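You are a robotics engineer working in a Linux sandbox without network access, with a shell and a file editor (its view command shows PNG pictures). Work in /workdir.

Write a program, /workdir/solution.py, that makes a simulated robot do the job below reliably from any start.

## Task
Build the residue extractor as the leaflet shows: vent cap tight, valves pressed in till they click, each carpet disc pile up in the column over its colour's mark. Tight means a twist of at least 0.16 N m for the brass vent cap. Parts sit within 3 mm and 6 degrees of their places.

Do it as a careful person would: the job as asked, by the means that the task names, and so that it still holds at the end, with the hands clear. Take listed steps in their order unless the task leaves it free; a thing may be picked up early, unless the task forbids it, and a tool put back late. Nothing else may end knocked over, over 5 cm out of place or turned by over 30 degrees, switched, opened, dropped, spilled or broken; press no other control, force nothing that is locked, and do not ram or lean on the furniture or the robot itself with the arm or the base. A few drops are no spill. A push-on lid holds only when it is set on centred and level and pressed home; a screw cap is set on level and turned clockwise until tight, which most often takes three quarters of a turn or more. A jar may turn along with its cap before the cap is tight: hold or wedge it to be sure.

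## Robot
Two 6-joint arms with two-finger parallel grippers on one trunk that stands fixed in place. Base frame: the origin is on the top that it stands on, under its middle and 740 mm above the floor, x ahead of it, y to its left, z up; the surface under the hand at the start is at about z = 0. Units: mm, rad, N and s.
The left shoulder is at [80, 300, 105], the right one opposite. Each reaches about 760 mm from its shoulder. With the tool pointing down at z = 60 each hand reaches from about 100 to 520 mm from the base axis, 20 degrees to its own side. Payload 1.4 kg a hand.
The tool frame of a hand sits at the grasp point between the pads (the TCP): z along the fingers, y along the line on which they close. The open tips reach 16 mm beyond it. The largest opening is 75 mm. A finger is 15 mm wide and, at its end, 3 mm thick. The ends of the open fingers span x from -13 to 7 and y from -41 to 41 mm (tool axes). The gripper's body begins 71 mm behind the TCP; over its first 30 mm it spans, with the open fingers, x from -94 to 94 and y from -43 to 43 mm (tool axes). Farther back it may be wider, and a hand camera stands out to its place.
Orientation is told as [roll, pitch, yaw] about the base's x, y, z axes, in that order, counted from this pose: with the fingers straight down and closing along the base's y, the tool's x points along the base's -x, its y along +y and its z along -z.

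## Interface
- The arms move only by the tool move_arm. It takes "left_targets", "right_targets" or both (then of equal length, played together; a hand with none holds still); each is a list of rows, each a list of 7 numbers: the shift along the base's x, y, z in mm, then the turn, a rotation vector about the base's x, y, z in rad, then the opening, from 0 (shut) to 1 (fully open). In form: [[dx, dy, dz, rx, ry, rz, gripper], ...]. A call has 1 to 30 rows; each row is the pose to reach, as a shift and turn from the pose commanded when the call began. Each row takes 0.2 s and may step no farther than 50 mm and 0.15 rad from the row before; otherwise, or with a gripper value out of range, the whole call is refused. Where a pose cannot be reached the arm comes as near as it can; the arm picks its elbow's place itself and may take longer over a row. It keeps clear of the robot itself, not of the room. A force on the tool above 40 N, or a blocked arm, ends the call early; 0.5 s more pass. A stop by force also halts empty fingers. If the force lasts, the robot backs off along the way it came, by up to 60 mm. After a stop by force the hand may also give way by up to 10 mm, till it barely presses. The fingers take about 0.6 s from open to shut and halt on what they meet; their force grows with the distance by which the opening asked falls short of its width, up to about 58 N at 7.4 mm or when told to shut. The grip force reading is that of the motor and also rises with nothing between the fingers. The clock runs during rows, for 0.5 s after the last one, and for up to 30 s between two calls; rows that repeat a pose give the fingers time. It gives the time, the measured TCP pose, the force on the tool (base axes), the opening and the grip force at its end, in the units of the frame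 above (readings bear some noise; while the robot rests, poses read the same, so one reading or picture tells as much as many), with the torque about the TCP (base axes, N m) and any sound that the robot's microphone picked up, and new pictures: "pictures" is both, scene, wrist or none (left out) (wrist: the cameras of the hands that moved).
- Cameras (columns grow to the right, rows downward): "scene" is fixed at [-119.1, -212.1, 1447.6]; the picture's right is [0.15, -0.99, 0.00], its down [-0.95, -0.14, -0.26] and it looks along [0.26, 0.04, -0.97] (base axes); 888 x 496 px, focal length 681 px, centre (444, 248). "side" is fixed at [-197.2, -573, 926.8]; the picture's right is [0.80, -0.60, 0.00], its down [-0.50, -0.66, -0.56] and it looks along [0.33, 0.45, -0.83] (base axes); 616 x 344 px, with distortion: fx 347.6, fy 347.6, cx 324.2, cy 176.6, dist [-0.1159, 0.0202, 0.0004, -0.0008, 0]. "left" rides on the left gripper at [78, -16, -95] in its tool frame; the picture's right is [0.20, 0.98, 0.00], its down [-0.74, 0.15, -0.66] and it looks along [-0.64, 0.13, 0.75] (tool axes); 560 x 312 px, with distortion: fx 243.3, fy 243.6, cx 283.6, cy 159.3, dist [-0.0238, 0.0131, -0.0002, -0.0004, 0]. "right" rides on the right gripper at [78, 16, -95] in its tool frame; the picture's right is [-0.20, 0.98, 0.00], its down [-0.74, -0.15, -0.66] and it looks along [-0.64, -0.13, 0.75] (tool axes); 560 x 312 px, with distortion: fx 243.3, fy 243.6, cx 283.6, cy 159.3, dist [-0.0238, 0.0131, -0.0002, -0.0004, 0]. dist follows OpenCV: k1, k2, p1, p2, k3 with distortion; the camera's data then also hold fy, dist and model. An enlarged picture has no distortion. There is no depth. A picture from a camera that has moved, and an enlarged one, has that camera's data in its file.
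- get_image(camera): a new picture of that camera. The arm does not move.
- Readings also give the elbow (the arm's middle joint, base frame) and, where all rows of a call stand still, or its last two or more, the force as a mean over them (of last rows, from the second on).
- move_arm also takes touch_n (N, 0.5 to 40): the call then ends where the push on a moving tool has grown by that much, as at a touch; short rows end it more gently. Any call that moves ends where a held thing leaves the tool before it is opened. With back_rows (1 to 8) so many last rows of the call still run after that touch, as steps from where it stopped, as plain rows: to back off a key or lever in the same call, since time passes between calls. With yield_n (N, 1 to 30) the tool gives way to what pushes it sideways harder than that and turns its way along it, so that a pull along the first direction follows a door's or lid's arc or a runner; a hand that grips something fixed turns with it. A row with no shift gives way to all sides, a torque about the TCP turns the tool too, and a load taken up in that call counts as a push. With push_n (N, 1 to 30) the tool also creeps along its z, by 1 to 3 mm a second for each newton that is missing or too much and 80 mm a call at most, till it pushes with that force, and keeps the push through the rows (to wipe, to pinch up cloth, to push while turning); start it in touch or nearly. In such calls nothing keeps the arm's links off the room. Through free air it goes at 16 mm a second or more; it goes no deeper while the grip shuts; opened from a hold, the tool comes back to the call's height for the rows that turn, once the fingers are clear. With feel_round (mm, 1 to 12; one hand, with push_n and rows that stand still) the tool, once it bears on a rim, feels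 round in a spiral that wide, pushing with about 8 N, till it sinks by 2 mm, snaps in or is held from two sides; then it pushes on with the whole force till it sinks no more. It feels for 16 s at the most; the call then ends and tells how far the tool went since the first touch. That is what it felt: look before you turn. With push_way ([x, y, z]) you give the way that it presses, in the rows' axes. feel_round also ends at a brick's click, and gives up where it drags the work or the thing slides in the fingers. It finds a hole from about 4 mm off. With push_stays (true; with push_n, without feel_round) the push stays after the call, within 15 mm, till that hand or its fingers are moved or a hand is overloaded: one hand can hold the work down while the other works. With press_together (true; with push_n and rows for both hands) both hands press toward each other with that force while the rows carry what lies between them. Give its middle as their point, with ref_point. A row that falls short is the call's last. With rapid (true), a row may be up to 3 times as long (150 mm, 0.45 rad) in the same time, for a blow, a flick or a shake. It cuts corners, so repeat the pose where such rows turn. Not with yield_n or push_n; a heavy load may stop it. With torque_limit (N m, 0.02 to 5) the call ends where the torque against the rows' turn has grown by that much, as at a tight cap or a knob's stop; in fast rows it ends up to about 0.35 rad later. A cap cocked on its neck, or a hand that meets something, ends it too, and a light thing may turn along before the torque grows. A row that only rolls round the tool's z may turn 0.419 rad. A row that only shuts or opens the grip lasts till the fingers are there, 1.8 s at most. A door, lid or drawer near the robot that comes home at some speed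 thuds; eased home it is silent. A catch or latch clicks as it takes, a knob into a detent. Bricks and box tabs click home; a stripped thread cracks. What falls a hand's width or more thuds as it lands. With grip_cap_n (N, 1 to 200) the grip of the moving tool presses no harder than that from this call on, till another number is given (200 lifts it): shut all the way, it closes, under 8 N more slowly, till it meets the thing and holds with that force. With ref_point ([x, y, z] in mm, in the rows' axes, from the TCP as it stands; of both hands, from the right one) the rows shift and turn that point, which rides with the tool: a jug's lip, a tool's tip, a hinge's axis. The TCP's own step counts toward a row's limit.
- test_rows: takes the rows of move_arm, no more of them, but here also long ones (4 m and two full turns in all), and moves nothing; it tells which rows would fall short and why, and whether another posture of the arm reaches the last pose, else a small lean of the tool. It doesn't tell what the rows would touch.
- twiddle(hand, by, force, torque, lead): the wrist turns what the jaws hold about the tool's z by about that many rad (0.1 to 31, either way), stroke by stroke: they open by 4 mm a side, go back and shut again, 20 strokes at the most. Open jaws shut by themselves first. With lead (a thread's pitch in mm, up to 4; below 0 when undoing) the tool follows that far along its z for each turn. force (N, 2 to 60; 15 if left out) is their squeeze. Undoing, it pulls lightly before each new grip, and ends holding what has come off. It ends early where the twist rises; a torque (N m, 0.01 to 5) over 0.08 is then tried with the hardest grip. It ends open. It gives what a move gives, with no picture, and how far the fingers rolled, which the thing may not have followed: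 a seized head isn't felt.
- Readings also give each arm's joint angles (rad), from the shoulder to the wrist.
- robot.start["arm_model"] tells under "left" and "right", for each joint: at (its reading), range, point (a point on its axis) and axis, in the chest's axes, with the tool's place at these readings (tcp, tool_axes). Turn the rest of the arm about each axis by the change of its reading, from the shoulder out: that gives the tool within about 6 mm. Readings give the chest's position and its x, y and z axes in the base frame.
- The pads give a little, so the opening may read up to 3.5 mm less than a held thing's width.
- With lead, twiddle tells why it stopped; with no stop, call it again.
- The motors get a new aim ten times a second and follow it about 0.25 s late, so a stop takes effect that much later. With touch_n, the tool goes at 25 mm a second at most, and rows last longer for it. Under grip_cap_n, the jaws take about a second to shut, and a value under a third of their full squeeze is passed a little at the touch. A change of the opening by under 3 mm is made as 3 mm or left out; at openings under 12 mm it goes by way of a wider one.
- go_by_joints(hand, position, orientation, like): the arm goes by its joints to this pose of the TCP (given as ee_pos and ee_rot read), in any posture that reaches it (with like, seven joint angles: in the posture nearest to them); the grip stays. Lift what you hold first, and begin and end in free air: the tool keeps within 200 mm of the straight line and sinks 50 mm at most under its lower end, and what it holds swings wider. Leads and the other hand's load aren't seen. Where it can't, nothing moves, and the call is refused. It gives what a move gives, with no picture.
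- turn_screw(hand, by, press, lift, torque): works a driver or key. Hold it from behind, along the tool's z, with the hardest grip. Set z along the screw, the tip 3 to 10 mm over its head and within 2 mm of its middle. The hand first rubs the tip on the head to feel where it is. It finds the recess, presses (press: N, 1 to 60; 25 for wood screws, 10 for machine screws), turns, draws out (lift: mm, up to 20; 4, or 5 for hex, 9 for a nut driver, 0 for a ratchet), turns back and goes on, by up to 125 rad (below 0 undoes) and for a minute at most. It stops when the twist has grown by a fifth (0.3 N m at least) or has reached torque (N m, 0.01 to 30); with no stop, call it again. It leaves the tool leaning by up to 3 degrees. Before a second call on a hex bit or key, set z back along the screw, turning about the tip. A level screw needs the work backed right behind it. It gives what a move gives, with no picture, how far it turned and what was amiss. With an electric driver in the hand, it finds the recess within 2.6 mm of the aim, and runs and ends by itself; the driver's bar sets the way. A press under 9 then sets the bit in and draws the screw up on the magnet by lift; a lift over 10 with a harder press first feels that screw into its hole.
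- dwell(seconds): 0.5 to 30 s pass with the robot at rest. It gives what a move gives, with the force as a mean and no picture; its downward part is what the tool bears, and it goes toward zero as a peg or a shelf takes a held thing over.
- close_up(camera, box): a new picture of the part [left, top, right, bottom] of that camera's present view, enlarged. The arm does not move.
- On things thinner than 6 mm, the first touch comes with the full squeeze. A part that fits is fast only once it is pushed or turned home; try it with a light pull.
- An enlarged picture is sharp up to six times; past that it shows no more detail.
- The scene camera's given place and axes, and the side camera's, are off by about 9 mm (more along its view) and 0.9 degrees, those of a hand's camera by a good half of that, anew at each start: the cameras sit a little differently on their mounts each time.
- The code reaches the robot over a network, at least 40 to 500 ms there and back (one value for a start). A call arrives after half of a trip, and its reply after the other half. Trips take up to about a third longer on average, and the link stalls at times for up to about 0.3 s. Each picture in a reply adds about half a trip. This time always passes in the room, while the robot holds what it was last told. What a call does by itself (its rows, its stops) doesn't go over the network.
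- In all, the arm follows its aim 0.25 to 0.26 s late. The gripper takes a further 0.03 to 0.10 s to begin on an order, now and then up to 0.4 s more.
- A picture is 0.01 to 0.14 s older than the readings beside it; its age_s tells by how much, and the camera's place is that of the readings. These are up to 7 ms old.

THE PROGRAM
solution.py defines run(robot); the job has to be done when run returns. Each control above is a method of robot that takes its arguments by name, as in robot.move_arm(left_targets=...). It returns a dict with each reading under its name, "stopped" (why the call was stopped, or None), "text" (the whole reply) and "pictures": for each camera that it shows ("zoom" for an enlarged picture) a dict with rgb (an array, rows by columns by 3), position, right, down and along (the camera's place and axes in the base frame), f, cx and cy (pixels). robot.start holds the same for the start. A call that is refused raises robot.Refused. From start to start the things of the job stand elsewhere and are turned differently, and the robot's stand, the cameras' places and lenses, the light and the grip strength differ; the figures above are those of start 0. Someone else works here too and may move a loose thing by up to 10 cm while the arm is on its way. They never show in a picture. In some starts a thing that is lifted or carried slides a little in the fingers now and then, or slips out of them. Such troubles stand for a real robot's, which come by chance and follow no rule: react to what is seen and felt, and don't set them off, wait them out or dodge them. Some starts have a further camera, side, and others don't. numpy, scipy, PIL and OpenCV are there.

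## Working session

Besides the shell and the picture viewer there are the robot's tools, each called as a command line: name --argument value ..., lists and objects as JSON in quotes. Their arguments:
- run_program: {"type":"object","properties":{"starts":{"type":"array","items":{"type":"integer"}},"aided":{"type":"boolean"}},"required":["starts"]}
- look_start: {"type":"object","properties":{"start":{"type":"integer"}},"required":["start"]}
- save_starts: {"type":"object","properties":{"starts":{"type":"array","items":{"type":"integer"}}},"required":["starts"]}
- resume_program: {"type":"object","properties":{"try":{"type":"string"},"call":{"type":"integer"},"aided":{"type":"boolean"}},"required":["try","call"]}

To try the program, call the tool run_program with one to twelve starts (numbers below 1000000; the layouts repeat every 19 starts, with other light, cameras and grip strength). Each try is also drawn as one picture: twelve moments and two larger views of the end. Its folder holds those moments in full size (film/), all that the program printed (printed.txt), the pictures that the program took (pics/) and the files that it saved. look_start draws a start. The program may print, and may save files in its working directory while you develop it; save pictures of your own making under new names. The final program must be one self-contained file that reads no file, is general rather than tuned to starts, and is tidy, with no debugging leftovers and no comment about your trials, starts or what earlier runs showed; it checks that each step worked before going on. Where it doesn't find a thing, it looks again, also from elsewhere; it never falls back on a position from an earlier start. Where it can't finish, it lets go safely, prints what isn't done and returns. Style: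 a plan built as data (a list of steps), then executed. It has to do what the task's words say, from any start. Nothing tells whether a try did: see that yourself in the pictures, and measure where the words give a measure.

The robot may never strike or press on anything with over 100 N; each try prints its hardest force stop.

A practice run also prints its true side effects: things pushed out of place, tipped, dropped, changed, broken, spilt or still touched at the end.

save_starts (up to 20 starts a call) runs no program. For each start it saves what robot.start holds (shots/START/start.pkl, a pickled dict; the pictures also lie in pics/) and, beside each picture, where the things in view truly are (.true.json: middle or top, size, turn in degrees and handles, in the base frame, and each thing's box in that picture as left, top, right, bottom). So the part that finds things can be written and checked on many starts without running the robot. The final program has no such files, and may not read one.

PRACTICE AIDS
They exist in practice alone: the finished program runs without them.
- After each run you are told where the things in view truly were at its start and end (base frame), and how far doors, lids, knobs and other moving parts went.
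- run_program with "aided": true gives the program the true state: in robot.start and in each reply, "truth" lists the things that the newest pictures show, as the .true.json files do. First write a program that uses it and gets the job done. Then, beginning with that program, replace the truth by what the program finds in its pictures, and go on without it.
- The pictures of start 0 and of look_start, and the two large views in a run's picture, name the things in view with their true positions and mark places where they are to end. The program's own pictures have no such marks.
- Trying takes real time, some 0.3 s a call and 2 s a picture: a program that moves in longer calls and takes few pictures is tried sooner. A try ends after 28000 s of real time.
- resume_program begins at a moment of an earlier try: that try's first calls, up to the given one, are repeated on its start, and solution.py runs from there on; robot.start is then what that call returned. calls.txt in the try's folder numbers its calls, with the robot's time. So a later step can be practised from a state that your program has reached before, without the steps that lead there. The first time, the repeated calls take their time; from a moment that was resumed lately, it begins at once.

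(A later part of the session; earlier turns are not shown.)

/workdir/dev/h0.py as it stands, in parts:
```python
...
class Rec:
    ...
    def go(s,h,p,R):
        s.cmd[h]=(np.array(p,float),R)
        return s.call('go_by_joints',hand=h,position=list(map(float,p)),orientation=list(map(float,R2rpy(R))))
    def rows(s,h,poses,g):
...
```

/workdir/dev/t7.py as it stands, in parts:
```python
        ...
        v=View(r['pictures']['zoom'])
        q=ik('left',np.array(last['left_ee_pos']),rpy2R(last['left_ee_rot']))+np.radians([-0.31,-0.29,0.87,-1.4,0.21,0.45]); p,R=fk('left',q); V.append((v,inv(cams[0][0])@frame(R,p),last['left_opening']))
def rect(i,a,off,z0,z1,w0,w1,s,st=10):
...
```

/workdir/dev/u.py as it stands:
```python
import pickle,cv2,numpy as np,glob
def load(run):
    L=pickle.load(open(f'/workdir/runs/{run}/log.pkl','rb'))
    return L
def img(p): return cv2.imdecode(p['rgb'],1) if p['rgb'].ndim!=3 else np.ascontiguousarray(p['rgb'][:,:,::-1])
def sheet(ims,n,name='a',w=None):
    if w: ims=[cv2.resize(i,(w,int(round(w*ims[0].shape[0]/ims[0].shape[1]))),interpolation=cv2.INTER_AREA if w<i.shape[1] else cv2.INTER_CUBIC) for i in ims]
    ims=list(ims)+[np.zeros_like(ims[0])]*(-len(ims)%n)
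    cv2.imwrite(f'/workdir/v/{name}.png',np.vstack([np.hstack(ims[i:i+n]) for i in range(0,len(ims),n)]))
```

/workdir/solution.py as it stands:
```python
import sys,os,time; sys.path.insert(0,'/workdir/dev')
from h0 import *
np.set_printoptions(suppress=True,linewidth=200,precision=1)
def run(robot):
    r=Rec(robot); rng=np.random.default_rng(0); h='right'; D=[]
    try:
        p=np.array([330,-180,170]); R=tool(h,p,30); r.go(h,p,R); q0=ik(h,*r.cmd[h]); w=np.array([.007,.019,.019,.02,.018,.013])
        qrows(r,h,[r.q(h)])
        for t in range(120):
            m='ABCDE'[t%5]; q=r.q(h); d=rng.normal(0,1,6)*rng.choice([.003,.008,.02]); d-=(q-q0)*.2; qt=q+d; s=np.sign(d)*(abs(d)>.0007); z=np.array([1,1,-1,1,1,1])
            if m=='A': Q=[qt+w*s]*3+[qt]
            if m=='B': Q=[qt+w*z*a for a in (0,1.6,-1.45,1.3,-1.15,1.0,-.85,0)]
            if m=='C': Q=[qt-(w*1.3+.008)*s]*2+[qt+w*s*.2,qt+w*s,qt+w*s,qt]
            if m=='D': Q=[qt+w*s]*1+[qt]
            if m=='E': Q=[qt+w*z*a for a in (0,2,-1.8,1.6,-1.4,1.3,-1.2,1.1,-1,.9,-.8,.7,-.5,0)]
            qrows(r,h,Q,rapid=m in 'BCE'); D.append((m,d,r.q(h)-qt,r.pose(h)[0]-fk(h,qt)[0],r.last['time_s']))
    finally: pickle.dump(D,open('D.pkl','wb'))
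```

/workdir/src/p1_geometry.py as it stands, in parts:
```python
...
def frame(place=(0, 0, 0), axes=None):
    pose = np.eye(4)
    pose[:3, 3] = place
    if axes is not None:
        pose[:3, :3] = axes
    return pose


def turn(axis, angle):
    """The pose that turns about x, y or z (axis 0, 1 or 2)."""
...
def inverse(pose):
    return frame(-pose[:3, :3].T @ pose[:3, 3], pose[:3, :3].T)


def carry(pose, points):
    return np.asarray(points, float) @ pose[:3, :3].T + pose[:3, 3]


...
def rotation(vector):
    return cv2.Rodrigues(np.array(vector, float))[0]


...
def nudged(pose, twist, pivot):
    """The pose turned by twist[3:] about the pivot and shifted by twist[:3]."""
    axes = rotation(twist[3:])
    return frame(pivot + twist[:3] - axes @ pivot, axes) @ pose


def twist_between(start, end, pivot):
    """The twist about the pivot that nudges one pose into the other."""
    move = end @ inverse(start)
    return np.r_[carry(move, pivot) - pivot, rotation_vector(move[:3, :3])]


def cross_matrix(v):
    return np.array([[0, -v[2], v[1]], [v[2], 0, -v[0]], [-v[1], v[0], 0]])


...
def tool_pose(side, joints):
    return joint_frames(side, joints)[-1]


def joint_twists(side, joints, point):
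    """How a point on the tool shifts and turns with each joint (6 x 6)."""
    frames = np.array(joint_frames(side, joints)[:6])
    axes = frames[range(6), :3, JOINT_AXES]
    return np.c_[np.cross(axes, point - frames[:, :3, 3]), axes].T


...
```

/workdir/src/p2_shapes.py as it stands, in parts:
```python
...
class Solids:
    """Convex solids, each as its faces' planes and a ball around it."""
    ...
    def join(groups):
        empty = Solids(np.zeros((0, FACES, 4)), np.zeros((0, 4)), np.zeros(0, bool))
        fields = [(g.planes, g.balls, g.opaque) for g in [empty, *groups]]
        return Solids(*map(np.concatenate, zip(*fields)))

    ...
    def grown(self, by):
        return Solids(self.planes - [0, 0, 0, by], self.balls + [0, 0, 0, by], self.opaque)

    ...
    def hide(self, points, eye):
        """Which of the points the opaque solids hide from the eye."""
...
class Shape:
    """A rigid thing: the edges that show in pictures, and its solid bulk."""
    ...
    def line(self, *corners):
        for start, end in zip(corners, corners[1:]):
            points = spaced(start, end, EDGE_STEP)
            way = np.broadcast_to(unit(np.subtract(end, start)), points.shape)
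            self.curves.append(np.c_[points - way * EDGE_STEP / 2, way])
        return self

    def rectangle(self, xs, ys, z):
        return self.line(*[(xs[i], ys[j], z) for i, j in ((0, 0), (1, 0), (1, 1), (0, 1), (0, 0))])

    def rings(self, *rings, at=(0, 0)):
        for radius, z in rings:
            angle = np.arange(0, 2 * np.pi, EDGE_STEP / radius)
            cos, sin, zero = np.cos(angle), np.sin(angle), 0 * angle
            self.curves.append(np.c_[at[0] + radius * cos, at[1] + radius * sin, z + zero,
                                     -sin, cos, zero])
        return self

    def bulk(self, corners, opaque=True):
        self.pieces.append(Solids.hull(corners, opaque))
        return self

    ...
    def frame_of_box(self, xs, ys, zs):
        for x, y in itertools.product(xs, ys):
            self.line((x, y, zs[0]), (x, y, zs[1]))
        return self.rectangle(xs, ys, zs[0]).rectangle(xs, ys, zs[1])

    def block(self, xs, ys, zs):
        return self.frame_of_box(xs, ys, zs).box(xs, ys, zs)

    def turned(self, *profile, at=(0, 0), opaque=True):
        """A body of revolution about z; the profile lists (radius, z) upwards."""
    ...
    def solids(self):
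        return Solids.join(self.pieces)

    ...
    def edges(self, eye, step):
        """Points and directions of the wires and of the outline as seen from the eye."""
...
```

```bash
cd /workdir/src
cat > p3_parts.py <<'E'
# ------------------------------------------------------------------- parts
# A part's frame lies in the middle of its underside, z up as it is installed.

STATIONS = (-60, -20, 20, 60)
DECK = 14.5
TANK_RIM = 86.7
STUB = (140.0, 0.0, 91.4)
RACK_FLOOR, RACK_RIM = 3.2, 24.8
LID_LIP, PORT_TOP = 8.0, 41.0
VALVE_SPIGOT, VALVE_TOP = 11.0, 34.0
CUP_FLOOR, CUP_RIM = 56.0, 66.5


def base_shape():
    shape = Shape().block((-104.6, 165), (-67.3, 43.3), (0, DECK))
    shape.block((96.2, 158), (-19.4, 19.4), (DECK, 49.2)).box((105, 150), (-38, -19), (DECK, 56))
    shape.frame_of_box((-96, 96), (-37, 37), (DECK, TANK_RIM))
    shape.rectangle((-90, 90), (-31, 31), TANK_RIM)
    for sign in (-1, 1):
        shape.box((-96, 96), (31 * sign, 37 * sign), (DECK, TANK_RIM), opaque=False)
        shape.box((90 * sign, 96 * sign), (-37, 37), (DECK, TANK_RIM), opaque=False)
    for x in STATIONS:
        shape.rectangle((x - 13.1, x + 13.1), (-62.1, -43.9), DECK)
    return shape.turned((6.6, 49.2), (6.6, 80), (3.8, 80), (3.8, STUB[2]), at=STUB[:2])


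def rack_shape():
    shape = Shape().block((-88.9, 88.9), (-29.8, 29.8), (0, RACK_FLOOR))
    shape.block((-2.8, 2.8), (-13.4, 13.4), (RACK_FLOOR, 61.7))
    for x in STATIONS:
        shape.turned((14.7, RACK_FLOOR), (14.7, RACK_RIM), at=(x, 0))
        shape.rings((14.7, RACK_FLOOR), (14.7, RACK_RIM), (11.4, RACK_RIM), at=(x, 0))
    return shape


def lid_shape():
    shape = Shape().block((-95.9, 95.9), (-36.9, 36.9), (LID_LIP, 13.5))
    shape.block((-83.4, 83.4), (-13.8, 13.8), (13.5, 27.7)).box((-89, 89), (-30, 30), (0, LID_LIP))
    for x in STATIONS:
        shape.turned((7.7, 27.7), (7.7, PORT_TOP), at=(x, 0))
        shape.rings((7.7, 27.7), (7.7, PORT_TOP - 0.3), (5.3, PORT_TOP), at=(x, 0))
    return shape


def valve_shape():
    shape = Shape().turned((3.9, 1.5), (3.9, VALVE_SPIGOT), (9.4, VALVE_SPIGOT), (9.5, VALVE_TOP))
    return shape.rings((2.6, 0), (9.4, VALVE_SPIGOT), (9.6, 19), (9.5, VALVE_TOP), (4.5, VALVE_TOP))


def column_shape():
    shape = Shape().turned((3.4, 1), (3.4, 13), (9.5, 19), (9.5, 47.4), (14.4, 54.6), (14.4, CUP_RIM))
    return shape.rings((2.5, 0), (9.5, 21.3), (9.5, 37.2), (14.4, 57), (14.4, CUP_RIM - 0.4),
                       (11.1, CUP_RIM))


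def vial_shape():
    shape = Shape().turned((11, 0), (11, 36.4), opaque=False).turned((11, 36.4), (11, 47.5))
    shape.turned((11, 47.5), (11, 56), opaque=False)
    return shape.rings((11, 0), (11, 36.4), (11, 47.5), (11, 56))


def disc_shape():
    shape = Shape().turned((10.45, 0), (10.45, 2.5), (9.6, 2.5), (9.6, 12.5))
    return shape.rings((10.45, 0), (10.45, 2.5), (9.4, 12.6))


def cap_shape():
    shape = Shape().turned((13.7, 0), (13.6, 16.6))
    return shape.rings((13.7, 0), (13.7, 12.9), (13.5, 16.6))


def plate_shape():
    shape = Shape().block((-102.2, 102.2), (-49.8, 49.8), (0, 7.5))
    for at in itertools.product((-81, -27, 27, 81), (-28.2, 28.2)):
        shape.turned((8.8, 7.5), (8.8, 19.2), at=at).rings((8.8, 19), (4.4, 19.2), at=at)
    return shape


SHAPES = {"base": base_shape(), "rack": rack_shape(), "lid": lid_shape(), "valve": valve_shape(),
          "column": column_shape(), "vial": vial_shape(), "disc": disc_shape(), "cap": cap_shape(),
          "plate": plate_shape()}
E
cat > p4_vision.py <<'E'
# ------------------------------------------------------- fitting to pictures

def camera_pose(picture):
    left, _, right = np.linalg.svd(np.c_[picture["right"], picture["down"], picture["along"]])
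    return frame(picture["position"], left @ right)


class View:
    """An undistorted picture, and the node of the camera that took it."""

    def __init__(self, picture, camera):
        self.camera, self.focal = camera, float(picture["f"])
        self.centre = np.array([picture["cx"], picture["cy"]]) - 0.5
        image = np.ascontiguousarray(picture["rgb"][:, :, :3])
        self.size = np.array(image.shape[1::-1])
        if "dist" in picture:
            ideal = np.array([[self.focal, 0, self.centre[0]], [0, self.focal, self.centre[1]], [0, 0, 1]])
            real = ideal.copy()
            real[1, 1] = picture["fy"]
            maps = cv2.initUndistortRectifyMap(real, np.array(picture["dist"]), None, ideal,
                                               image.shape[1::-1], cv2.CV_32FC1)
            image = cv2.remap(image, *maps, cv2.INTER_CUBIC, borderMode=cv2.BORDER_REPLICATE)
        self.image = image
        self.smooth = cv2.GaussianBlur(image.astype(np.float32), (0, 0), 0.8)
        self.levels = {}

    @property
    def eye(self):
        return self.camera.pose[:3, 3]

    def project(self, points):
        """Pixels and depths of points."""
        local = carry(inverse(self.camera.pose), points)
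        return local[..., :2] / np.maximum(local[..., 2:], 5) * self.focal + self.centre, local[..., 2]

    def rays(self, pixels):
        flat = (np.asarray(pixels, float) - self.centre) / self.focal
        return np.concatenate([flat, np.ones_like(flat[..., :1])], -1) @ self.camera.pose[:3, :3].T

    def inside(self, pixels, border=3):
        return ((pixels > border) & (pixels < self.size - 1 - border)).all(-1)

    def scale(self, point):
        """Pixels per mm at a point."""
        return self.focal / max(60.0, float(self.project(point)[1]))

    def level(self, shrink):
        """The picture shrunk by a whole factor: colours, edge directions, noise."""
        if shrink not in self.levels:
            small = self.smooth
            if shrink > 1:
                width, height = self.size // shrink
                small = cv2.resize(small[:height * shrink, :width * shrink], (width, height),
                                   interpolation=cv2.INTER_AREA)
                small = cv2.GaussianBlur(small, (0, 0), 0.6)
            gx, gy = (cv2.Sobel(small, -1, *order, scale=1 / 8) for order in ((1, 0), (0, 1)))
            xx, yy, xy = (cv2.transform(g, np.full((1, 3), 1 / 3)) for g in (gx * gx, gy * gy, gx * gy))
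            noise = 0.6 + 1.6 * math.sqrt(np.percentile((xx + yy)[::4, ::4], 40))
            ways = np.dstack([xx - yy, 2 * xy]) / (xx + yy + noise ** 2)[..., None]
            self.levels[shrink] = small, cv2.GaussianBlur(ways, (0, 0), 0.8), noise
        return self.levels[shrink]

    def edge_peaks(self, pixels, normals, reach, shrink):
        """Offsets and weights of the edges met along each normal."""
        image, ways, noise = self.level(shrink)
        half = math.ceil(reach / shrink) + 2
        steps = np.arange(-half, half + 1)
        places = ((pixels + 0.5) / shrink - 0.5)[:, None] + normals[:, None] * steps[:, None]
        along = normals[:, None, ::-1] * [-1.3, 1.3]
        profile = sum(sample(image, places + side * along) for side in (-1, 0, 1)) / 3
        slope = np.sqrt(((profile[:, 2:] - profile[:, :-2]) ** 2).mean(2)) / 2
        before, peak, after = slope[:, :-2], slope[:, 1:-1], slope[:, 2:]
        way = sample(ways, places[:, 2:-2])
        agreement = (way * doubled(normals)[:, None]).sum(2) / (norm(way, axis=2) + 1e-6)
        weights = ((peak >= before) & (peak > after)) * peak ** 2 / (peak ** 2 + noise ** 2)
        weights *= np.clip(2 * agreement - 1, 0, 1) * (0.8 + 0.12 * np.log1p(peak))
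        fraction = np.clip(0.5 * (before - after) / (before - 2 * peak + after - 1e-6), -0.5, 0.5)
        return (steps[2:-2] + fraction) * shrink, weights


def sample(image, pixels):
    return cv2.remap(image, pixels.astype(np.float32), None, cv2.INTER_LINEAR,
                     borderMode=cv2.BORDER_REPLICATE)


def doubled(normals):
    """Directions with their angle doubled, so that opposite ones are equal."""
    x, y = normals[..., 0], normals[..., 1]
    return np.stack([x * x - y * y, 2 * x * y], -1).astype(np.float32)


def shift_scores(ways, pixels, normals, reach):
    """How well the edges agree with the picture at each shift up to the reach."""
    planes = [cv2.copyMakeBorder(ways[..., i], *[reach] * 4, cv2.BORDER_CONSTANT) for i in (0, 1)]
    side = 2 * reach + 1
    scores = np.zeros((side, side), np.float32)
    corners = np.clip(np.round(pixels).astype(int), 0, np.array(ways.shape[1::-1]) - 1)
    for (x, y), (a, b) in zip(corners, doubled(normals)):
        scores += a * planes[0][y:y + side, x:x + side] + b * planes[1][y:y + side, x:x + side]
    return scores / len(pixels)


def peaks(scores, count, apart):
    """The highest local maxima of a map as (value, column, row)."""
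    top = cv2.dilate(scores, np.ones((2 * apart + 1,) * 2, np.uint8))
    rows, columns = np.nonzero((scores >= top) & (scores > 0))
    order = np.argsort(-scores[rows, columns])[:count]
    return [(float(scores[rows[i], columns[i]]), columns[i], rows[i]) for i in order]


class Trace:
    """The edges of a shape that a view can see, as points with image normals."""

    def __init__(self, view, shape, pose, blockers, spacing=4.0, most=360):
        self.view, self.pivot = view, carry(pose, shape.middle)
        step = spacing / view.scale(self.pivot)
        points, ways = shape.edges(carry(inverse(pose), view.eye), step)
        points, ways = carry(pose, points), ways @ pose[:3, :3].T
        pixels, depths = view.project(points)
        run = view.project(points + 0.1 * ways)[0] - pixels
        length = norm(run, axis=1)
        seen = np.flatnonzero(view.inside(pixels) & (depths > 20) & (length * depths > 0.03 * view.focal))
        seen = seen[::1 + len(seen) // (2 * most)]
        seen = seen[~shape.solids.moved(pose).grown(-0.3).hide(points[seen], view.eye)]
        bare = len(seen)
        seen = seen[~blockers.hide(points[seen], view.eye)]
        self.open_share = len(seen) / max(bare, 1)
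        self.points, self.pixels = points[seen], pixels[seen]
        self.normals = run[seen, ::-1] * [1, -1] / length[seen, None]

    def __len__(self):
        return len(self.points)

    def motion(self):
        """Pixel motion of each point with a twist about the pivot (n x 2 x 6)."""
        camera = self.view.camera.pose
        local = carry(inverse(camera), self.points)
        slant = local[:, :2, None] / local[:, 2:, None]
        shift = (camera[:3, :2].T - slant * camera[:3, 2]) * self.view.focal / local[:, 2:, None]
        return np.concatenate([shift, np.cross((self.points - self.pivot)[:, None], shift)], 2)


@dataclass
class Fit:
    """A fitted pose, the share of edges found, and the information behind it."""
    pose: np.ndarray
    support: float = 0.0
    count: int = 0
    twist: np.ndarray = None
    information: np.ndarray = None
    pull: np.ndarray = None
    surprise: float = 0.0

    @property
    def merit(self):
        return self.support - 0.004 * self.surprise


def rough_twists(trace, prior, count):
    """Likely starts for a fit, and their blur: a search within the prior."""
    motion = trace.motion()
    centroid = motion.mean(0)
    spread = centroid @ prior @ centroid.T + np.eye(2) * 1e-3
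    extent = float(norm(trace.pixels.std(0)))
    reach = 3.2 * math.sqrt(np.linalg.eigvalsh(spread)[1])
    shrink = int(np.clip(round(min(extent / 22, reach / 6)), 1, 4))
    gain = prior @ centroid.T @ np.linalg.inv(spread)
    values, vectors = np.linalg.eigh(prior - gain @ centroid @ prior)
    rest = vectors * np.sqrt(np.maximum(values, 0))
    _, sizes, modes = np.linalg.svd(np.einsum("ni,nij->nj", trace.normals, motion) @ rest, False)
    grids = []
    for size, most in zip(sizes / math.sqrt(len(trace)), (4, 1)):
        steps = min(most, int(2.2 * size / (1.8 * shrink) + 0.4))
        grids.append(np.arange(-steps, steps + 1) * 2.2 / (steps + 0.5))
    reach = int(np.clip(reach / shrink + 1, 2, 70))
    shifts = np.moveaxis(np.mgrid[-reach:reach + 1, -reach:reach + 1][::-1], 0, -1) * shrink
    cost = np.einsum("...i,ij,...j", shifts, np.linalg.inv(spread + np.eye(2) * shrink ** 2), shifts)
    some, found = slice(None, None, 1 + len(trace) // 110), []
    for mix in itertools.product(*grids):
        twist = rest @ (modes[:2].T @ mix)
        pixels = (trace.pixels[some] + motion[some] @ twist + 0.5) / shrink - 0.5
        scores = shift_scores(trace.view.level(shrink)[1], pixels, trace.normals[some], reach)
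        scores *= np.exp(-0.012 * (cost + np.dot(mix, mix))).astype(np.float32)
        found += [(value, shifts[y, x], twist + gain @ shifts[y, x]) for value, x, y in peaks(scores, count, 2)]
    chosen = []
    for value, shift, twist in sorted(found, key=lambda item: -item[0]):
        if all(norm(shift - other) > 2.5 * shrink and value > 0.7 * best for best, other, _ in chosen):
            chosen.append((value, shift, twist))
    return [twist for _, _, twist in chosen[:count]] or [np.zeros(6)], 2.4 * shrink


def refine(view, shape, start, prior, blockers, twist, blur):
    """Draws the model's edges onto those of the picture, coarse to fine."""
    pivot, stiffness = carry(start, shape.middle), np.linalg.inv(prior)
    finest = max(0.9, 0.22 * view.scale(pivot))
    blur = max(blur, 1.5 * finest)
    for width in [*np.geomspace(blur, finest, 1 + math.ceil(math.log(blur / finest) / 0.45)), finest]:
        trace = Trace(view, shape, nudged(start, twist, pivot), blockers)
        if len(trace) < 12:
            return Fit(start)
        slopes = np.einsum("ni,nij->nj", trace.normals, trace.motion())
        offsets, weights = view.edge_peaks(trace.pixels, trace.normals, 2.5 * width, max(1, int(width / 2.2)))
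        change = np.zeros(6)
        for _ in range(3):
            at = slopes @ change
            match = weights * np.exp(-0.5 * ((offsets - at[:, None]) / width) ** 2)
            target = (match ** 3 * offsets).sum(1) / ((match ** 3).sum(1) + 1e-12)
            trust = np.minimum(match.max(1), 1)
            weighted = slopes.T * trust / (1.5 * width) ** 2
            information, pull = weighted @ slopes, weighted @ (target - at)
            step = np.linalg.solve(information + stiffness, pull - stiffness @ (twist + change))
            change, pull = change + step, pull - information @ step
        twist = twist + change
    return Fit(nudged(start, twist, pivot), float(trust.mean()), len(trace), twist, information,
               pull, float(twist @ stiffness @ twist))


def fit_shape(view, shape, start, prior, blockers, tries=3):
    """The best fit of a shape near a starting pose with the given covariance."""
    trace = Trace(view, shape, start, blockers)
    if len(trace) < 12:
        return Fit(start)
    prior = prior + np.diag([1e-3] * 3 + [1e-7] * 3)
    twists, blur = rough_twists(trace, prior, tries)
    return max((refine(view, shape, start, prior, blockers, twist, blur) for twist in twists),
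               key=lambda fit: fit.merit)


# ------------------------------------------------------------ Kalman filter

class Filter:
    """The joint covariance of the errors of all nodes."""

    def __init__(self):
        self.covariance, self.nodes = np.zeros((0, 0)), []

    def enrol(self, node, count):
        size = len(self.covariance)
        self.covariance = np.pad(self.covariance, (0, count))
        self.nodes.append(node)
        return slice(size, size + count)

    def fade(self, slot, sigmas, keep=0.0):
        """Keeps a share of what is known of some errors and renews the rest."""
        keep = np.broadcast_to(keep, len(sigmas))
        self.covariance[slot] *= keep[:, None]
        self.covariance[:, slot] *= keep
        self.covariance[slot, slot] += np.diag(np.square(sigmas) * (1 - keep ** 2))

    def relation(self, node, camera, pivot):
        """How a node moves against a camera with the errors, and that covariance."""
        slopes = node.twists(pivot) - camera.twists(pivot)
        return slopes, slopes @ self.covariance @ slopes.T

    def absorb(self, node, camera, shape, fit):
        """Takes in a fit that began at the node's present pose."""
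        start, eye = node.pose, camera.pose
        pivot = carry(start, shape.middle)
        slopes, prior = self.relation(node, camera, pivot)
        sight = pivot - eye[:3, 3]
        floor = np.diag([0.12 ** 2] * 3 + [(0.2 / shape.radius) ** 2] * 3)
        floor[:3, :3] += np.outer(sight, sight) * (0.06 / shape.radius) ** 2
        soften = np.linalg.inv(np.eye(6) + fit.information @ floor)
        information = soften @ fit.information
        gain = self.covariance @ slopes.T @ np.linalg.inv(np.eye(6) + information @ prior)
        errors = gain @ soften @ (fit.information @ fit.twist + fit.pull)
        self.correct(errors)
        reached = twist_between(start, eye @ inverse(camera.pose) @ node.pose, pivot)
        self.correct(gain @ information @ (slopes @ errors - reached))
        self.covariance -= gain @ information @ slopes @ self.covariance
        self.covariance = (self.covariance + self.covariance.T) / 2

    def correct(self, errors):
        for node in self.nodes:
            node.correct(errors[node.slot])


class Node:
    """An uncertain pose, given relative to a parent node or to the base frame."""

    def __init__(self, estimator, pose, sigmas, parent=None, middle=(0, 0, 0)):
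        self.estimator, self.middle = estimator, middle
        self.slot = estimator.enrol(self, 6)
        self.put(pose, sigmas, parent)

    def put(self, pose, sigmas, parent=None):
        """Starts afresh from a pose; the sigmas are along the parent's axes."""
        self.parent = parent
        self.local = inverse(parent.pose) @ pose if parent else pose
        self.estimator.fade(self.slot, sigmas)

    @property
    def pose(self):
        return self.parent.pose @ self.local if self.parent else self.local

    @property
    def centre(self):
        return carry(self.pose, self.middle)

    def twists(self, point):
        if self.parent:
            slopes, axes = self.parent.twists(point), self.parent.pose[:3, :3]
        else:
            slopes, axes = np.zeros((6, len(self.estimator.covariance))), np.eye(3)
        slopes[:, self.slot] = np.block([[axes, cross_matrix(self.centre - point) @ axes],
                                         [np.zeros((3, 3)), axes]])
        return slopes

    def correct(self, twist):
        self.local = nudged(self.local, twist, carry(self.local, self.middle))


class Wrist:
    """The tool of an arm: its joint readings plus their lasting and passing errors."""

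    OFFSET = np.radians([1.3] * 6)
    SLACK = np.radians([0.2, 0.15, 0.15, 0.2, 0.25, 0.25])

    def __init__(self, estimator, side, joints):
        self.estimator, self.side, self.joints = estimator, side, joints
        self.errors = np.zeros(12)
        self.slot = estimator.enrol(self, 12)
        estimator.fade(self.slot, np.r_[self.OFFSET, self.SLACK])
        self.correct(self.errors)

    @property
    def error(self):
        return self.errors[:6] + self.errors[6:]

    def read(self, joints):
        moved = np.abs(joints - self.joints)
        keep = np.r_[np.ones(6), np.exp(-np.sqrt(moved / 0.1 + moved.sum() / 2))]
        self.estimator.fade(self.slot, np.r_[self.OFFSET, self.SLACK], keep)
        self.joints = joints
        self.correct(self.errors * (keep - 1))

    def twists(self, point):
        slopes = np.zeros((6, len(self.estimator.covariance)))
        slopes[:, self.slot] = np.tile(joint_twists(self.side, self.joints + self.error, point), 2)
        return slopes

    def correct(self, errors):
        self.errors = self.errors + errors
        self.pose = tool_pose(self.side, self.joints + self.error)
E
cat > /workdir/dev/build.py <<'E'
import glob,sys
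def source(upto=99): return '\n\n'.join(open(f).read() for f in sorted(glob.glob('/workdir/src/p*.py')) if int(f.split('/p')[-1].split('_')[0])<=upto)
if __name__=='__main__':
    open('/workdir/dev/S.py','w').write(source())
    if len(sys.argv)>1: open('/workdir/solution.py','w').write(source())
E
cat > /workdir/dev/d0.py <<'E'
import pickle,cv2,numpy as np,glob,time,json
import S
from S import *
from u import load,sheet
np.set_printoptions(suppress=True,linewidth=200,precision=2)
def pic(p): return {**p,'rgb':cv2.imdecode(p['rgb'],1)[:,:,::-1]} if p['rgb'].ndim!=3 else p
NONE=Solids.join([])
def draw(v,items,scale=1,im=None):
    if im is None: im=cv2.resize(np.ascontiguousarray(v.image[:,:,::-1]),None,fx=scale,fy=scale,interpolation=cv2.INTER_CUBIC)
    for it in items:
        sh,T=it[:2]; col=it[2] if len(it)>2 else (0,0,255); bl=it[3] if len(it)>3 else NONE
        for p in Trace(v,sh,T,bl,4/scale**.5,2000).pixels: cv2.circle(im,tuple(np.round(((p+.5)*scale-.5)*16).astype(int)),7,col,-1,cv2.LINE_AA,4)
    return im
def label(im,s,y=16,col=(0,255,255)):
    cv2.putText(im,s,(4,y),0,.5,(0,0,0),3); cv2.putText(im,s,(4,y),0,.5,col,1); return im
def readpose(r,h): return frame(r[h+'_ee_pos'],Rotation.from_euler('xyz',r[h+'_ee_rot']).as_matrix()@FINGERS_DOWN)
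def truthpose(t):
    n=t['name'].split()[-1]; c=np.array(t['centre']); R=turn(2,np.radians(t['yaw']))
    if n=='valve' or t['tilt']: R=R@turn(1,np.radians(t['tilt']))
    return n,frame(c)@R@frame([0,0,-t['size'][2]/2])
E
cd /workdir/dev; python build.py; cat > t10.py <<'E'
from d0 import *
from scipy.optimize import least_squares
L=load('006_start0')
# triangulate hand-marked finger corners (left hand, composite picture coordinates)
st=L[0][2]; M=inverse(readpose(st,'left'))@camera_pose(st['pictures']['left']); print(M)
M=M@frame([4.8,3.1,6.1])
def obs(i,x,y,col,row): p=list(L[i][2]['pictures'].values())[0]; return p,np.array([(x-800*col)*.7,(y-446*row)*.7])
op={21:74.9,22:74.9,25:22.7,26:22.7,27:0,28:0}; cr={21:(0,0),22:(1,0),25:(0,1),26:(1,1),27:(0,2),28:(1,2)}
marks={'A0':[(22,-1,872,73),(22,1,1439,171),(26,-1,1078,555),(26,1,1251,585),(28,1,1165,1014)],
'A1':[(22,-1,848,70),(22,1,1459,173),(26,-1,1057,552),(26,1,1273,587),(28,-1,1151,1016),(28,1,1179,1018)],
'A2':[(22,1,1545,313),(26,-1,985,680),(26,1,1329,728),(28,-1,1100,1141),(28,1,1219,1160)],
'A3':[(21,-1,45,325),(21,1,632,360),(25,-1,195,790),(25,1,535,800),(27,-1,262,1243),(27,1,487,1258)],
'A4':[(21,-1,6,368),(25,-1,176,826),(27,-1,250,1280)],
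'A5':[(21,-1,135,380),(25,-1,293,838)],
'A6':[(21,-1,168,340),(21,1,570,378),(25,1,456,815)],
'B0':[(22,-1,874,135),(22,1,1412,232),(26,1,1234,650)]}
for k,ms in marks.items():
    def res(X):
        o=[]
        for i,s,x,y in ms:
            p,u=obs(i,x,y,*cr[i]); c=carry(inverse(M),[X[0],s*(X[1]+op[i]/2),X[2]]); o+=list(c[:2]/c[2]*p['f']+[p['cx'],p['cy']]-u)
        return o
    r=least_squares(res,[5,3,0]); print(k,r.x,np.abs(r.fun).max().round(1))
E
python t10.py
```

```text
[[  0.2   -0.74  -0.64  77.88]
 [  0.98   0.15   0.13 -16.11]
 [  0.    -0.66   0.75 -95.48]
 [  0.     0.     0.     1.  ]]
A0 [ 4.48  0.35 14.17] 6.8
A1 [ 5.19  2.81 12.95] 10.1
A2 [  4.56   7.48 -13.21] 8.7
A3 [  0.87  26.97 -52.94] 15.0
A4 [  7.24  24.61 -65.56] 1.9
A5 [  6.65   5.58 -65.5 ] 0.7
A6 [  4.79   4.42 -56.71] 2.3
B0 [-6.76  0.82 14.98] 5.0
```

```bash
cd /workdir/dev; cat >> t10.py <<'E'
keys=list(marks); M0=M
def res(x):
    Mi=inverse(M0@frame(x[:3],rotation(x[3:6]))); o=[]
    for j,k in enumerate(keys):
        X=x[6+3*j:9+3*j]
        for i,s,a,b in marks[k]:
            p,u=obs(i,a,b,*cr[i]); c=carry(Mi,[X[0],s*(X[1]+op[i]/2),X[2]]); o+=list(c[:2]/c[2]*p['f']+[p['cx'],p['cy']]-u)
    return np.r_[o,x[:3]/3,x[3:6]/.006,(x[6:9]-[7,0,15.5])/.3]
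r=least_squares(res,np.r_[np.zeros(6),np.tile([5,3,0],len(keys))],loss='soft_l1'); print(r.x[:3],np.degrees(r.x[3:6])); print(dict(zip(keys,r.x[6:].reshape(-1,3).round(1).tolist()))); print(r.fun.round(1))
E
python t10.py | tail -8
```

```text
A4 [  7.24  24.61 -65.56] 1.9
A5 [  6.65   5.58 -65.5 ] 0.7
A6 [  4.79   4.42 -56.71] 2.3
B0 [-6.76  0.82 14.98] 5.0
[ 0.95 -2.98  2.44] [0.01 0.08 0.43]
{'A0': [7.0, 0.0, 15.5], 'A1': [8.2, 2.1, 13.5], 'A2': [8.1, 6.7, -12.6], 'A3': [1.4, 25.7, -49.5], 'A4': [8.3, 23.8, -61.5], 'A5': [7.5, 4.9, -61.5], 'A6': [7.1, 3.7, -53.6], 'B0': [-3.9, 0.2, 15.5]}
[-1.6  0.2 -0.5 -1.   0.3 -0.  -0.4 -0.6  0.2  1.2 -0.1 -0.2  0.2  0.2  3.2  0.2 -2.9  0.3 -0.3 -1.9  2.6  0.6  0.3  1.9  4.2 -0.9 -4.1  0.4 -0.7 -0.   2.  -0.4 14.6  0.2  1.  14.7  7.  -3.5  0.2
 12.1 -0.4 -4.6  2.1  0.6 -0.2 -0.4  2.4  1.2 -0.9 -0.5  0.  -0.3 -0.   0.3 -0.6 -0.  -0.3  0.6 -0.5 -0.9 -2.2  6.7 -0.2 -0.8 -0.6 -0.9  0.3 -1.   0.8  0.   0.2  1.2 -0.   0.  -0.1]
```

```bash
cd /workdir/dev; cat > t11.py <<'E'
from d0 import *
from scipy.optimize import least_squares
L=load('006_start0'); st=L[0][2]
class Cam: pass
V=np.array([[7,0,15.5],[7.5,2.4,14.3],[8,6.8,-12.6],[8,18.5,-42],[-4,.1,15.5],[-42,1.5,-20],[7.1,2.2,-25]]); E=[(0,1),(1,2),(2,3),(0,4),(4,5),(0,6)]
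views=[]; M0=[]
for hi,(h,idx) in enumerate((('left',range(21,29)),('right',range(32,40)))):
    M0.append(inverse(readpose(st,h))@camera_pose(st['pictures'][h])@frame([[5.7,0.1,8.5],[3.2,5.8,-4.8]][hi]))
    for i in idx:
        r=L[i][2]; op=r.get(h+'_opening',op if 'op' in dir() else 0); c=Cam(); views.append((View(pic(list(r['pictures'].values())[0]),c),hi,op))
def fingers(V,op):
    s=Shape()
    for sg in(-1,1):
        f=lambda P:(np.array(P,float)+[0,op/2,0])*[1,sg,1]
        for a,b in E: s.line(*f(V[[a,b]]))
        s.bulk(f([V[0],V[1],V[2],[7.5,1.4,-12.6],V[4],[-4,2.4,14.3],[-34,1.4,-12.6],[-34,4,-12.6]])); s.bulk(f([V[2],[7.5,1.4,-12.6],[-34,1.4,-12.6],[-34,4,-12.6],[8,26,-61],[8,4,-61],[-90,4,-61],[-90,20,-61]]))
    return s
x=np.zeros(12+V.size); x[12:]=V.ravel()
def cams(x): return [M0[i]@frame(x[6*i:6*i+3],rotation(x[6*i+3:6*i+6])) for i in(0,1)]
for hi in (0,1):
    v,_,op=[w for w in views if w[1]==hi and w[0].focal>300 and w[2]>40][0]; v.camera.pose=M0[hi]
    f=fit_shape(v,fingers(V,op),np.eye(4),np.diag([25.]*3+[3e-5]*3),NONE); print(f.support,f.twist); M0[hi]=inverse(f.pose)@M0[hi]
t=np.linspace(.1,.9,12)[:,None]
def pts(V,op): return np.vstack([((V[a]+(V[b]-V[a])*t)+[0,op/2,0])*[1,sg,1] for sg in(-1,1) for a,b in E]),np.vstack([(V[b]-V[a]+0*t)*[1,sg,1] for sg in(-1,1) for a,b in E])
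for sig in (4,3,2,1.5,1.2):
    C=[]; Vc=x[12:].reshape(-1,3)
    for v,hi,op in views:
        v.camera.pose=cams(x)[hi]; X,D=pts(Vc,op); u=v.project(X)[0]; d=v.project(X+D*.01)[0]-u; n=d[:,::-1]*[1,-1]/norm(d,axis=1)[:,None]
        k=v.inside(u)&~fingers(Vc,op).solids.grown(-.4).hide(X,v.eye); off,W=v.edge_peaks(u,n,sig*2.5,1); m=W*np.exp(-.5*(off/sig)**2); tg=(m**3*off).sum(1)/((m**3).sum(1)+1e-12)
        C.append((u+n*tg[:,None],n,m.max(1)*k))
    def res(x):
        o=[]; cs=cams(x)
        for (v,hi,op),(u,n,w) in zip(views,C): v.camera.pose=cs[hi]; o.append(((v.project(pts(x[12:].reshape(-1,3),op)[0])[0]-u)*n).sum(1)*w)
        return np.r_[np.concatenate(o),x[3:6]/.003,x[9:12]/.003,(x[12:]-V.ravel())/1,(x[12:15]-V[0])/.05]
    r=least_squares(res,x,loss='soft_l1',f_scale=.5); x=r.x; print(sig,np.sqrt((r.fun**2).mean()))
print(x[:12]); print(x[12:].reshape(-1,3).round(1).tolist()); Vc=x[12:].reshape(-1,3)
for hi,h in enumerate(SIDES): print(h,twist_between(np.eye(4),inverse(inverse(readpose(st,h))@camera_pose(st['pictures'][h]))@cams(x)[hi],np.zeros(3))*[1,1,1,57,57,57])
sheet([draw(v,[(fingers(Vc,op),np.eye(4))],1.4) for v,hi,op in [views[i] for i in (1,5,7,11,13,9)]],2)
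# mean mount over the saved starts
T=[]
for n in range(19):
    s=pickle.load(open(f'../shots/{n}/start.pkl','rb'))
    for h in SIDES:
        c=Cam(); c.pose=inverse(readpose(s,h))@camera_pose(s['pictures'][h]); v=View(s['pictures'][h],c)
        f=fit_shape(v,fingers(Vc,s[h+'_opening']),np.eye(4),np.diag([25.]*3+[5e-5]*3),NONE); T.append(np.r_[f.support,carry(f.pose,[0,0,10])-[0,0,10],np.degrees(f.twist[3:])])
T=np.array(T); print(T[:,0]); print(T[::2].mean(0),T[::2].std(0)); print(T[1::2].mean(0),T[1::2].std(0))
E
python t11.py
```

```text
0.7064500565471289 [ 0.07 -0.29  0.82 -0.01 -0.   -0.01]
0.636692142124309 [-1.36 -0.45 -2.3  -0.    0.   -0.02]
4 1.2155483264014266
3 0.852807806829449
2 0.6809580403187555
1.5 0.5610959919445786
1.2 0.47234762595548974
[-0.15 -0.38 -0.37  0.    0.    0.   -3.05 -0.9  -0.33 -0.    0.02 -0.01]
[[7.0, 0.1, 15.5], [7.5, 2.9, 16.2], [8.6, 7.2, -13.2], [9.7, 18.1, -42.1], [-4.8, 0.0, 15.1], [-34.0, 0.7, -20.8], [13.2, -1.2, -24.9]]
left [ 7.19  0.89  7.63  0.38 -0.54  0.31]
right [ 1.96  2.09 -4.33 -0.14  0.36  0.13]
[0.75 0.72 0.79 0.71 0.75 0.72 0.72 0.73 0.74 0.72 0.76 0.73 0.77 0.7  0.77 0.75 0.75 0.71 0.77 0.7  0.73 0.76 0.75 0.79 0.74 0.73 0.78 0.8  0.77 0.67 0.73 0.74 0.77 0.71 0.72 0.64 0.76 0.79]
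[ 0.75 -0.55 -2.36 -2.17 -0.2  -0.06 -0.13] [0.02 4.72 3.4  5.79 0.24 0.14 0.18]
[ 0.73 -2.06  0.16  1.17  0.17 -0.15  0.06] [0.04 3.78 2.74 4.27 0.29 0.14 0.15]
```

View /workdir/v/a.png

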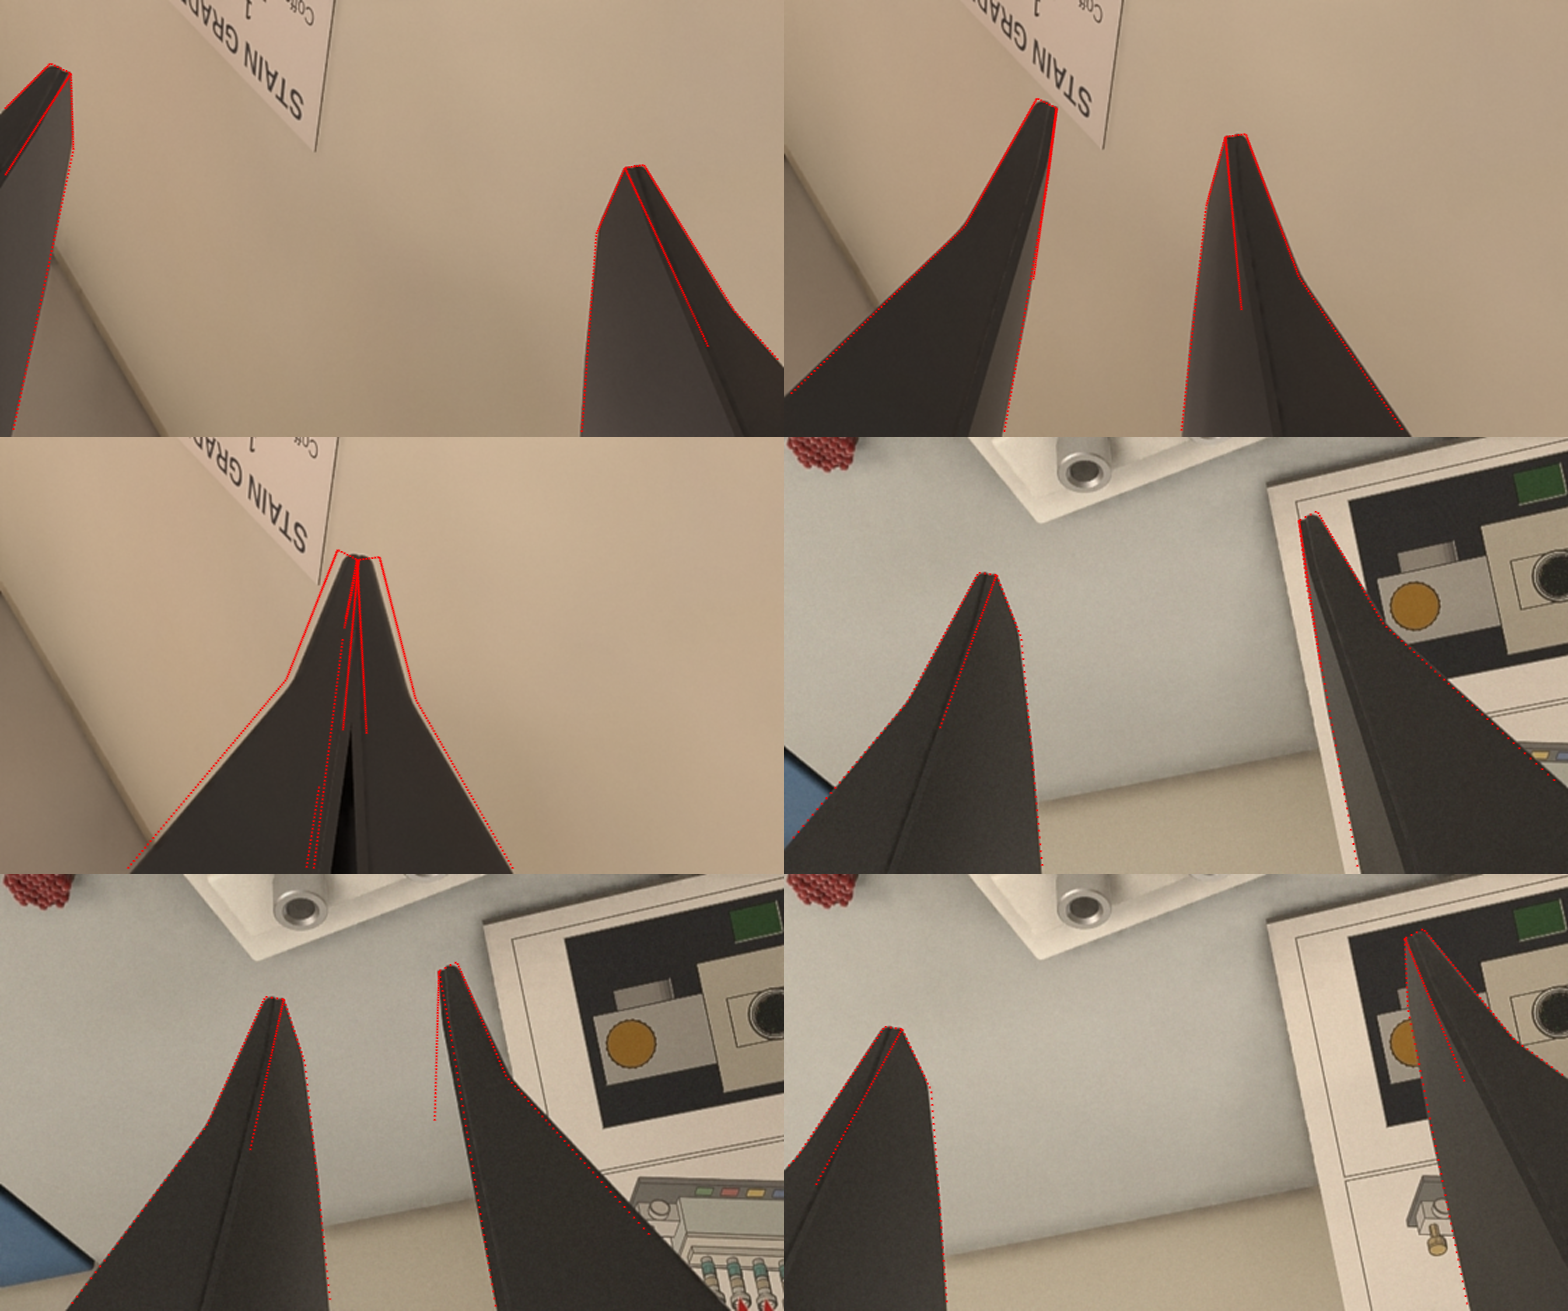

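```bash
cd /workdir/dev; sed -i "s/,(0,6)\]/]/; s/(('left',range(21,29)),('right',range(32,40)))/(('left',range(21,27)),('right',range(34,40)))/; s/^sheet.*//; s/for sig in (4,3,2,1.5,1.2)/for sig in (5,4,3,2,1.5,1.2,1)/" t11.py; python t11.py | tail -8; python - <<'E'
from u import *
L=load('004_start0')
ims=[img(L[i][2]['pictures']['zoom']) for i in (38,57,55,48)]
sheet(ims,2,'a',w=900)
E
```

```text
1 0.3366206702347208
[ 0.14 -0.26 -0.52  0.    0.    0.    1.14 -1.29 -0.51 -0.   -0.01  0.  ]
[[7.0, 0.1, 15.5], [7.7, 2.8, 16.1], [7.8, 7.7, -12.2], [8.1, 19.7, -41.8], [-5.2, 0.1, 15.2], [-35.1, 0.8, -20.8], [7.1, 2.2, -25.0]]
left [ 6.34  0.66  7.53  0.29 -0.17  0.36]
right [ 1.57  2.29 -4.63 -0.03  0.55 -0.11]
[0.96 0.86 0.97 0.94 0.95 0.82 0.95 0.87 0.97 0.92 0.92 0.89 0.96 0.85 0.96 0.92 0.95 0.83 0.97 0.85 0.97 0.93 0.96 0.91 0.93 0.9  0.92 0.96 0.97 0.75 0.94 0.89 0.97 0.9  0.85 0.82 0.96 0.9 ]
[ 0.95 -0.52 -2.26 -2.29  0.01 -0.16 -0.01] [0.03 4.73 3.4  5.79 0.23 0.14 0.16]
[ 0.88 -1.99  0.08  1.04 -0.04 -0.18 -0.  ] [0.05 3.78 2.78 4.28 0.3  0.13 0.14]
```

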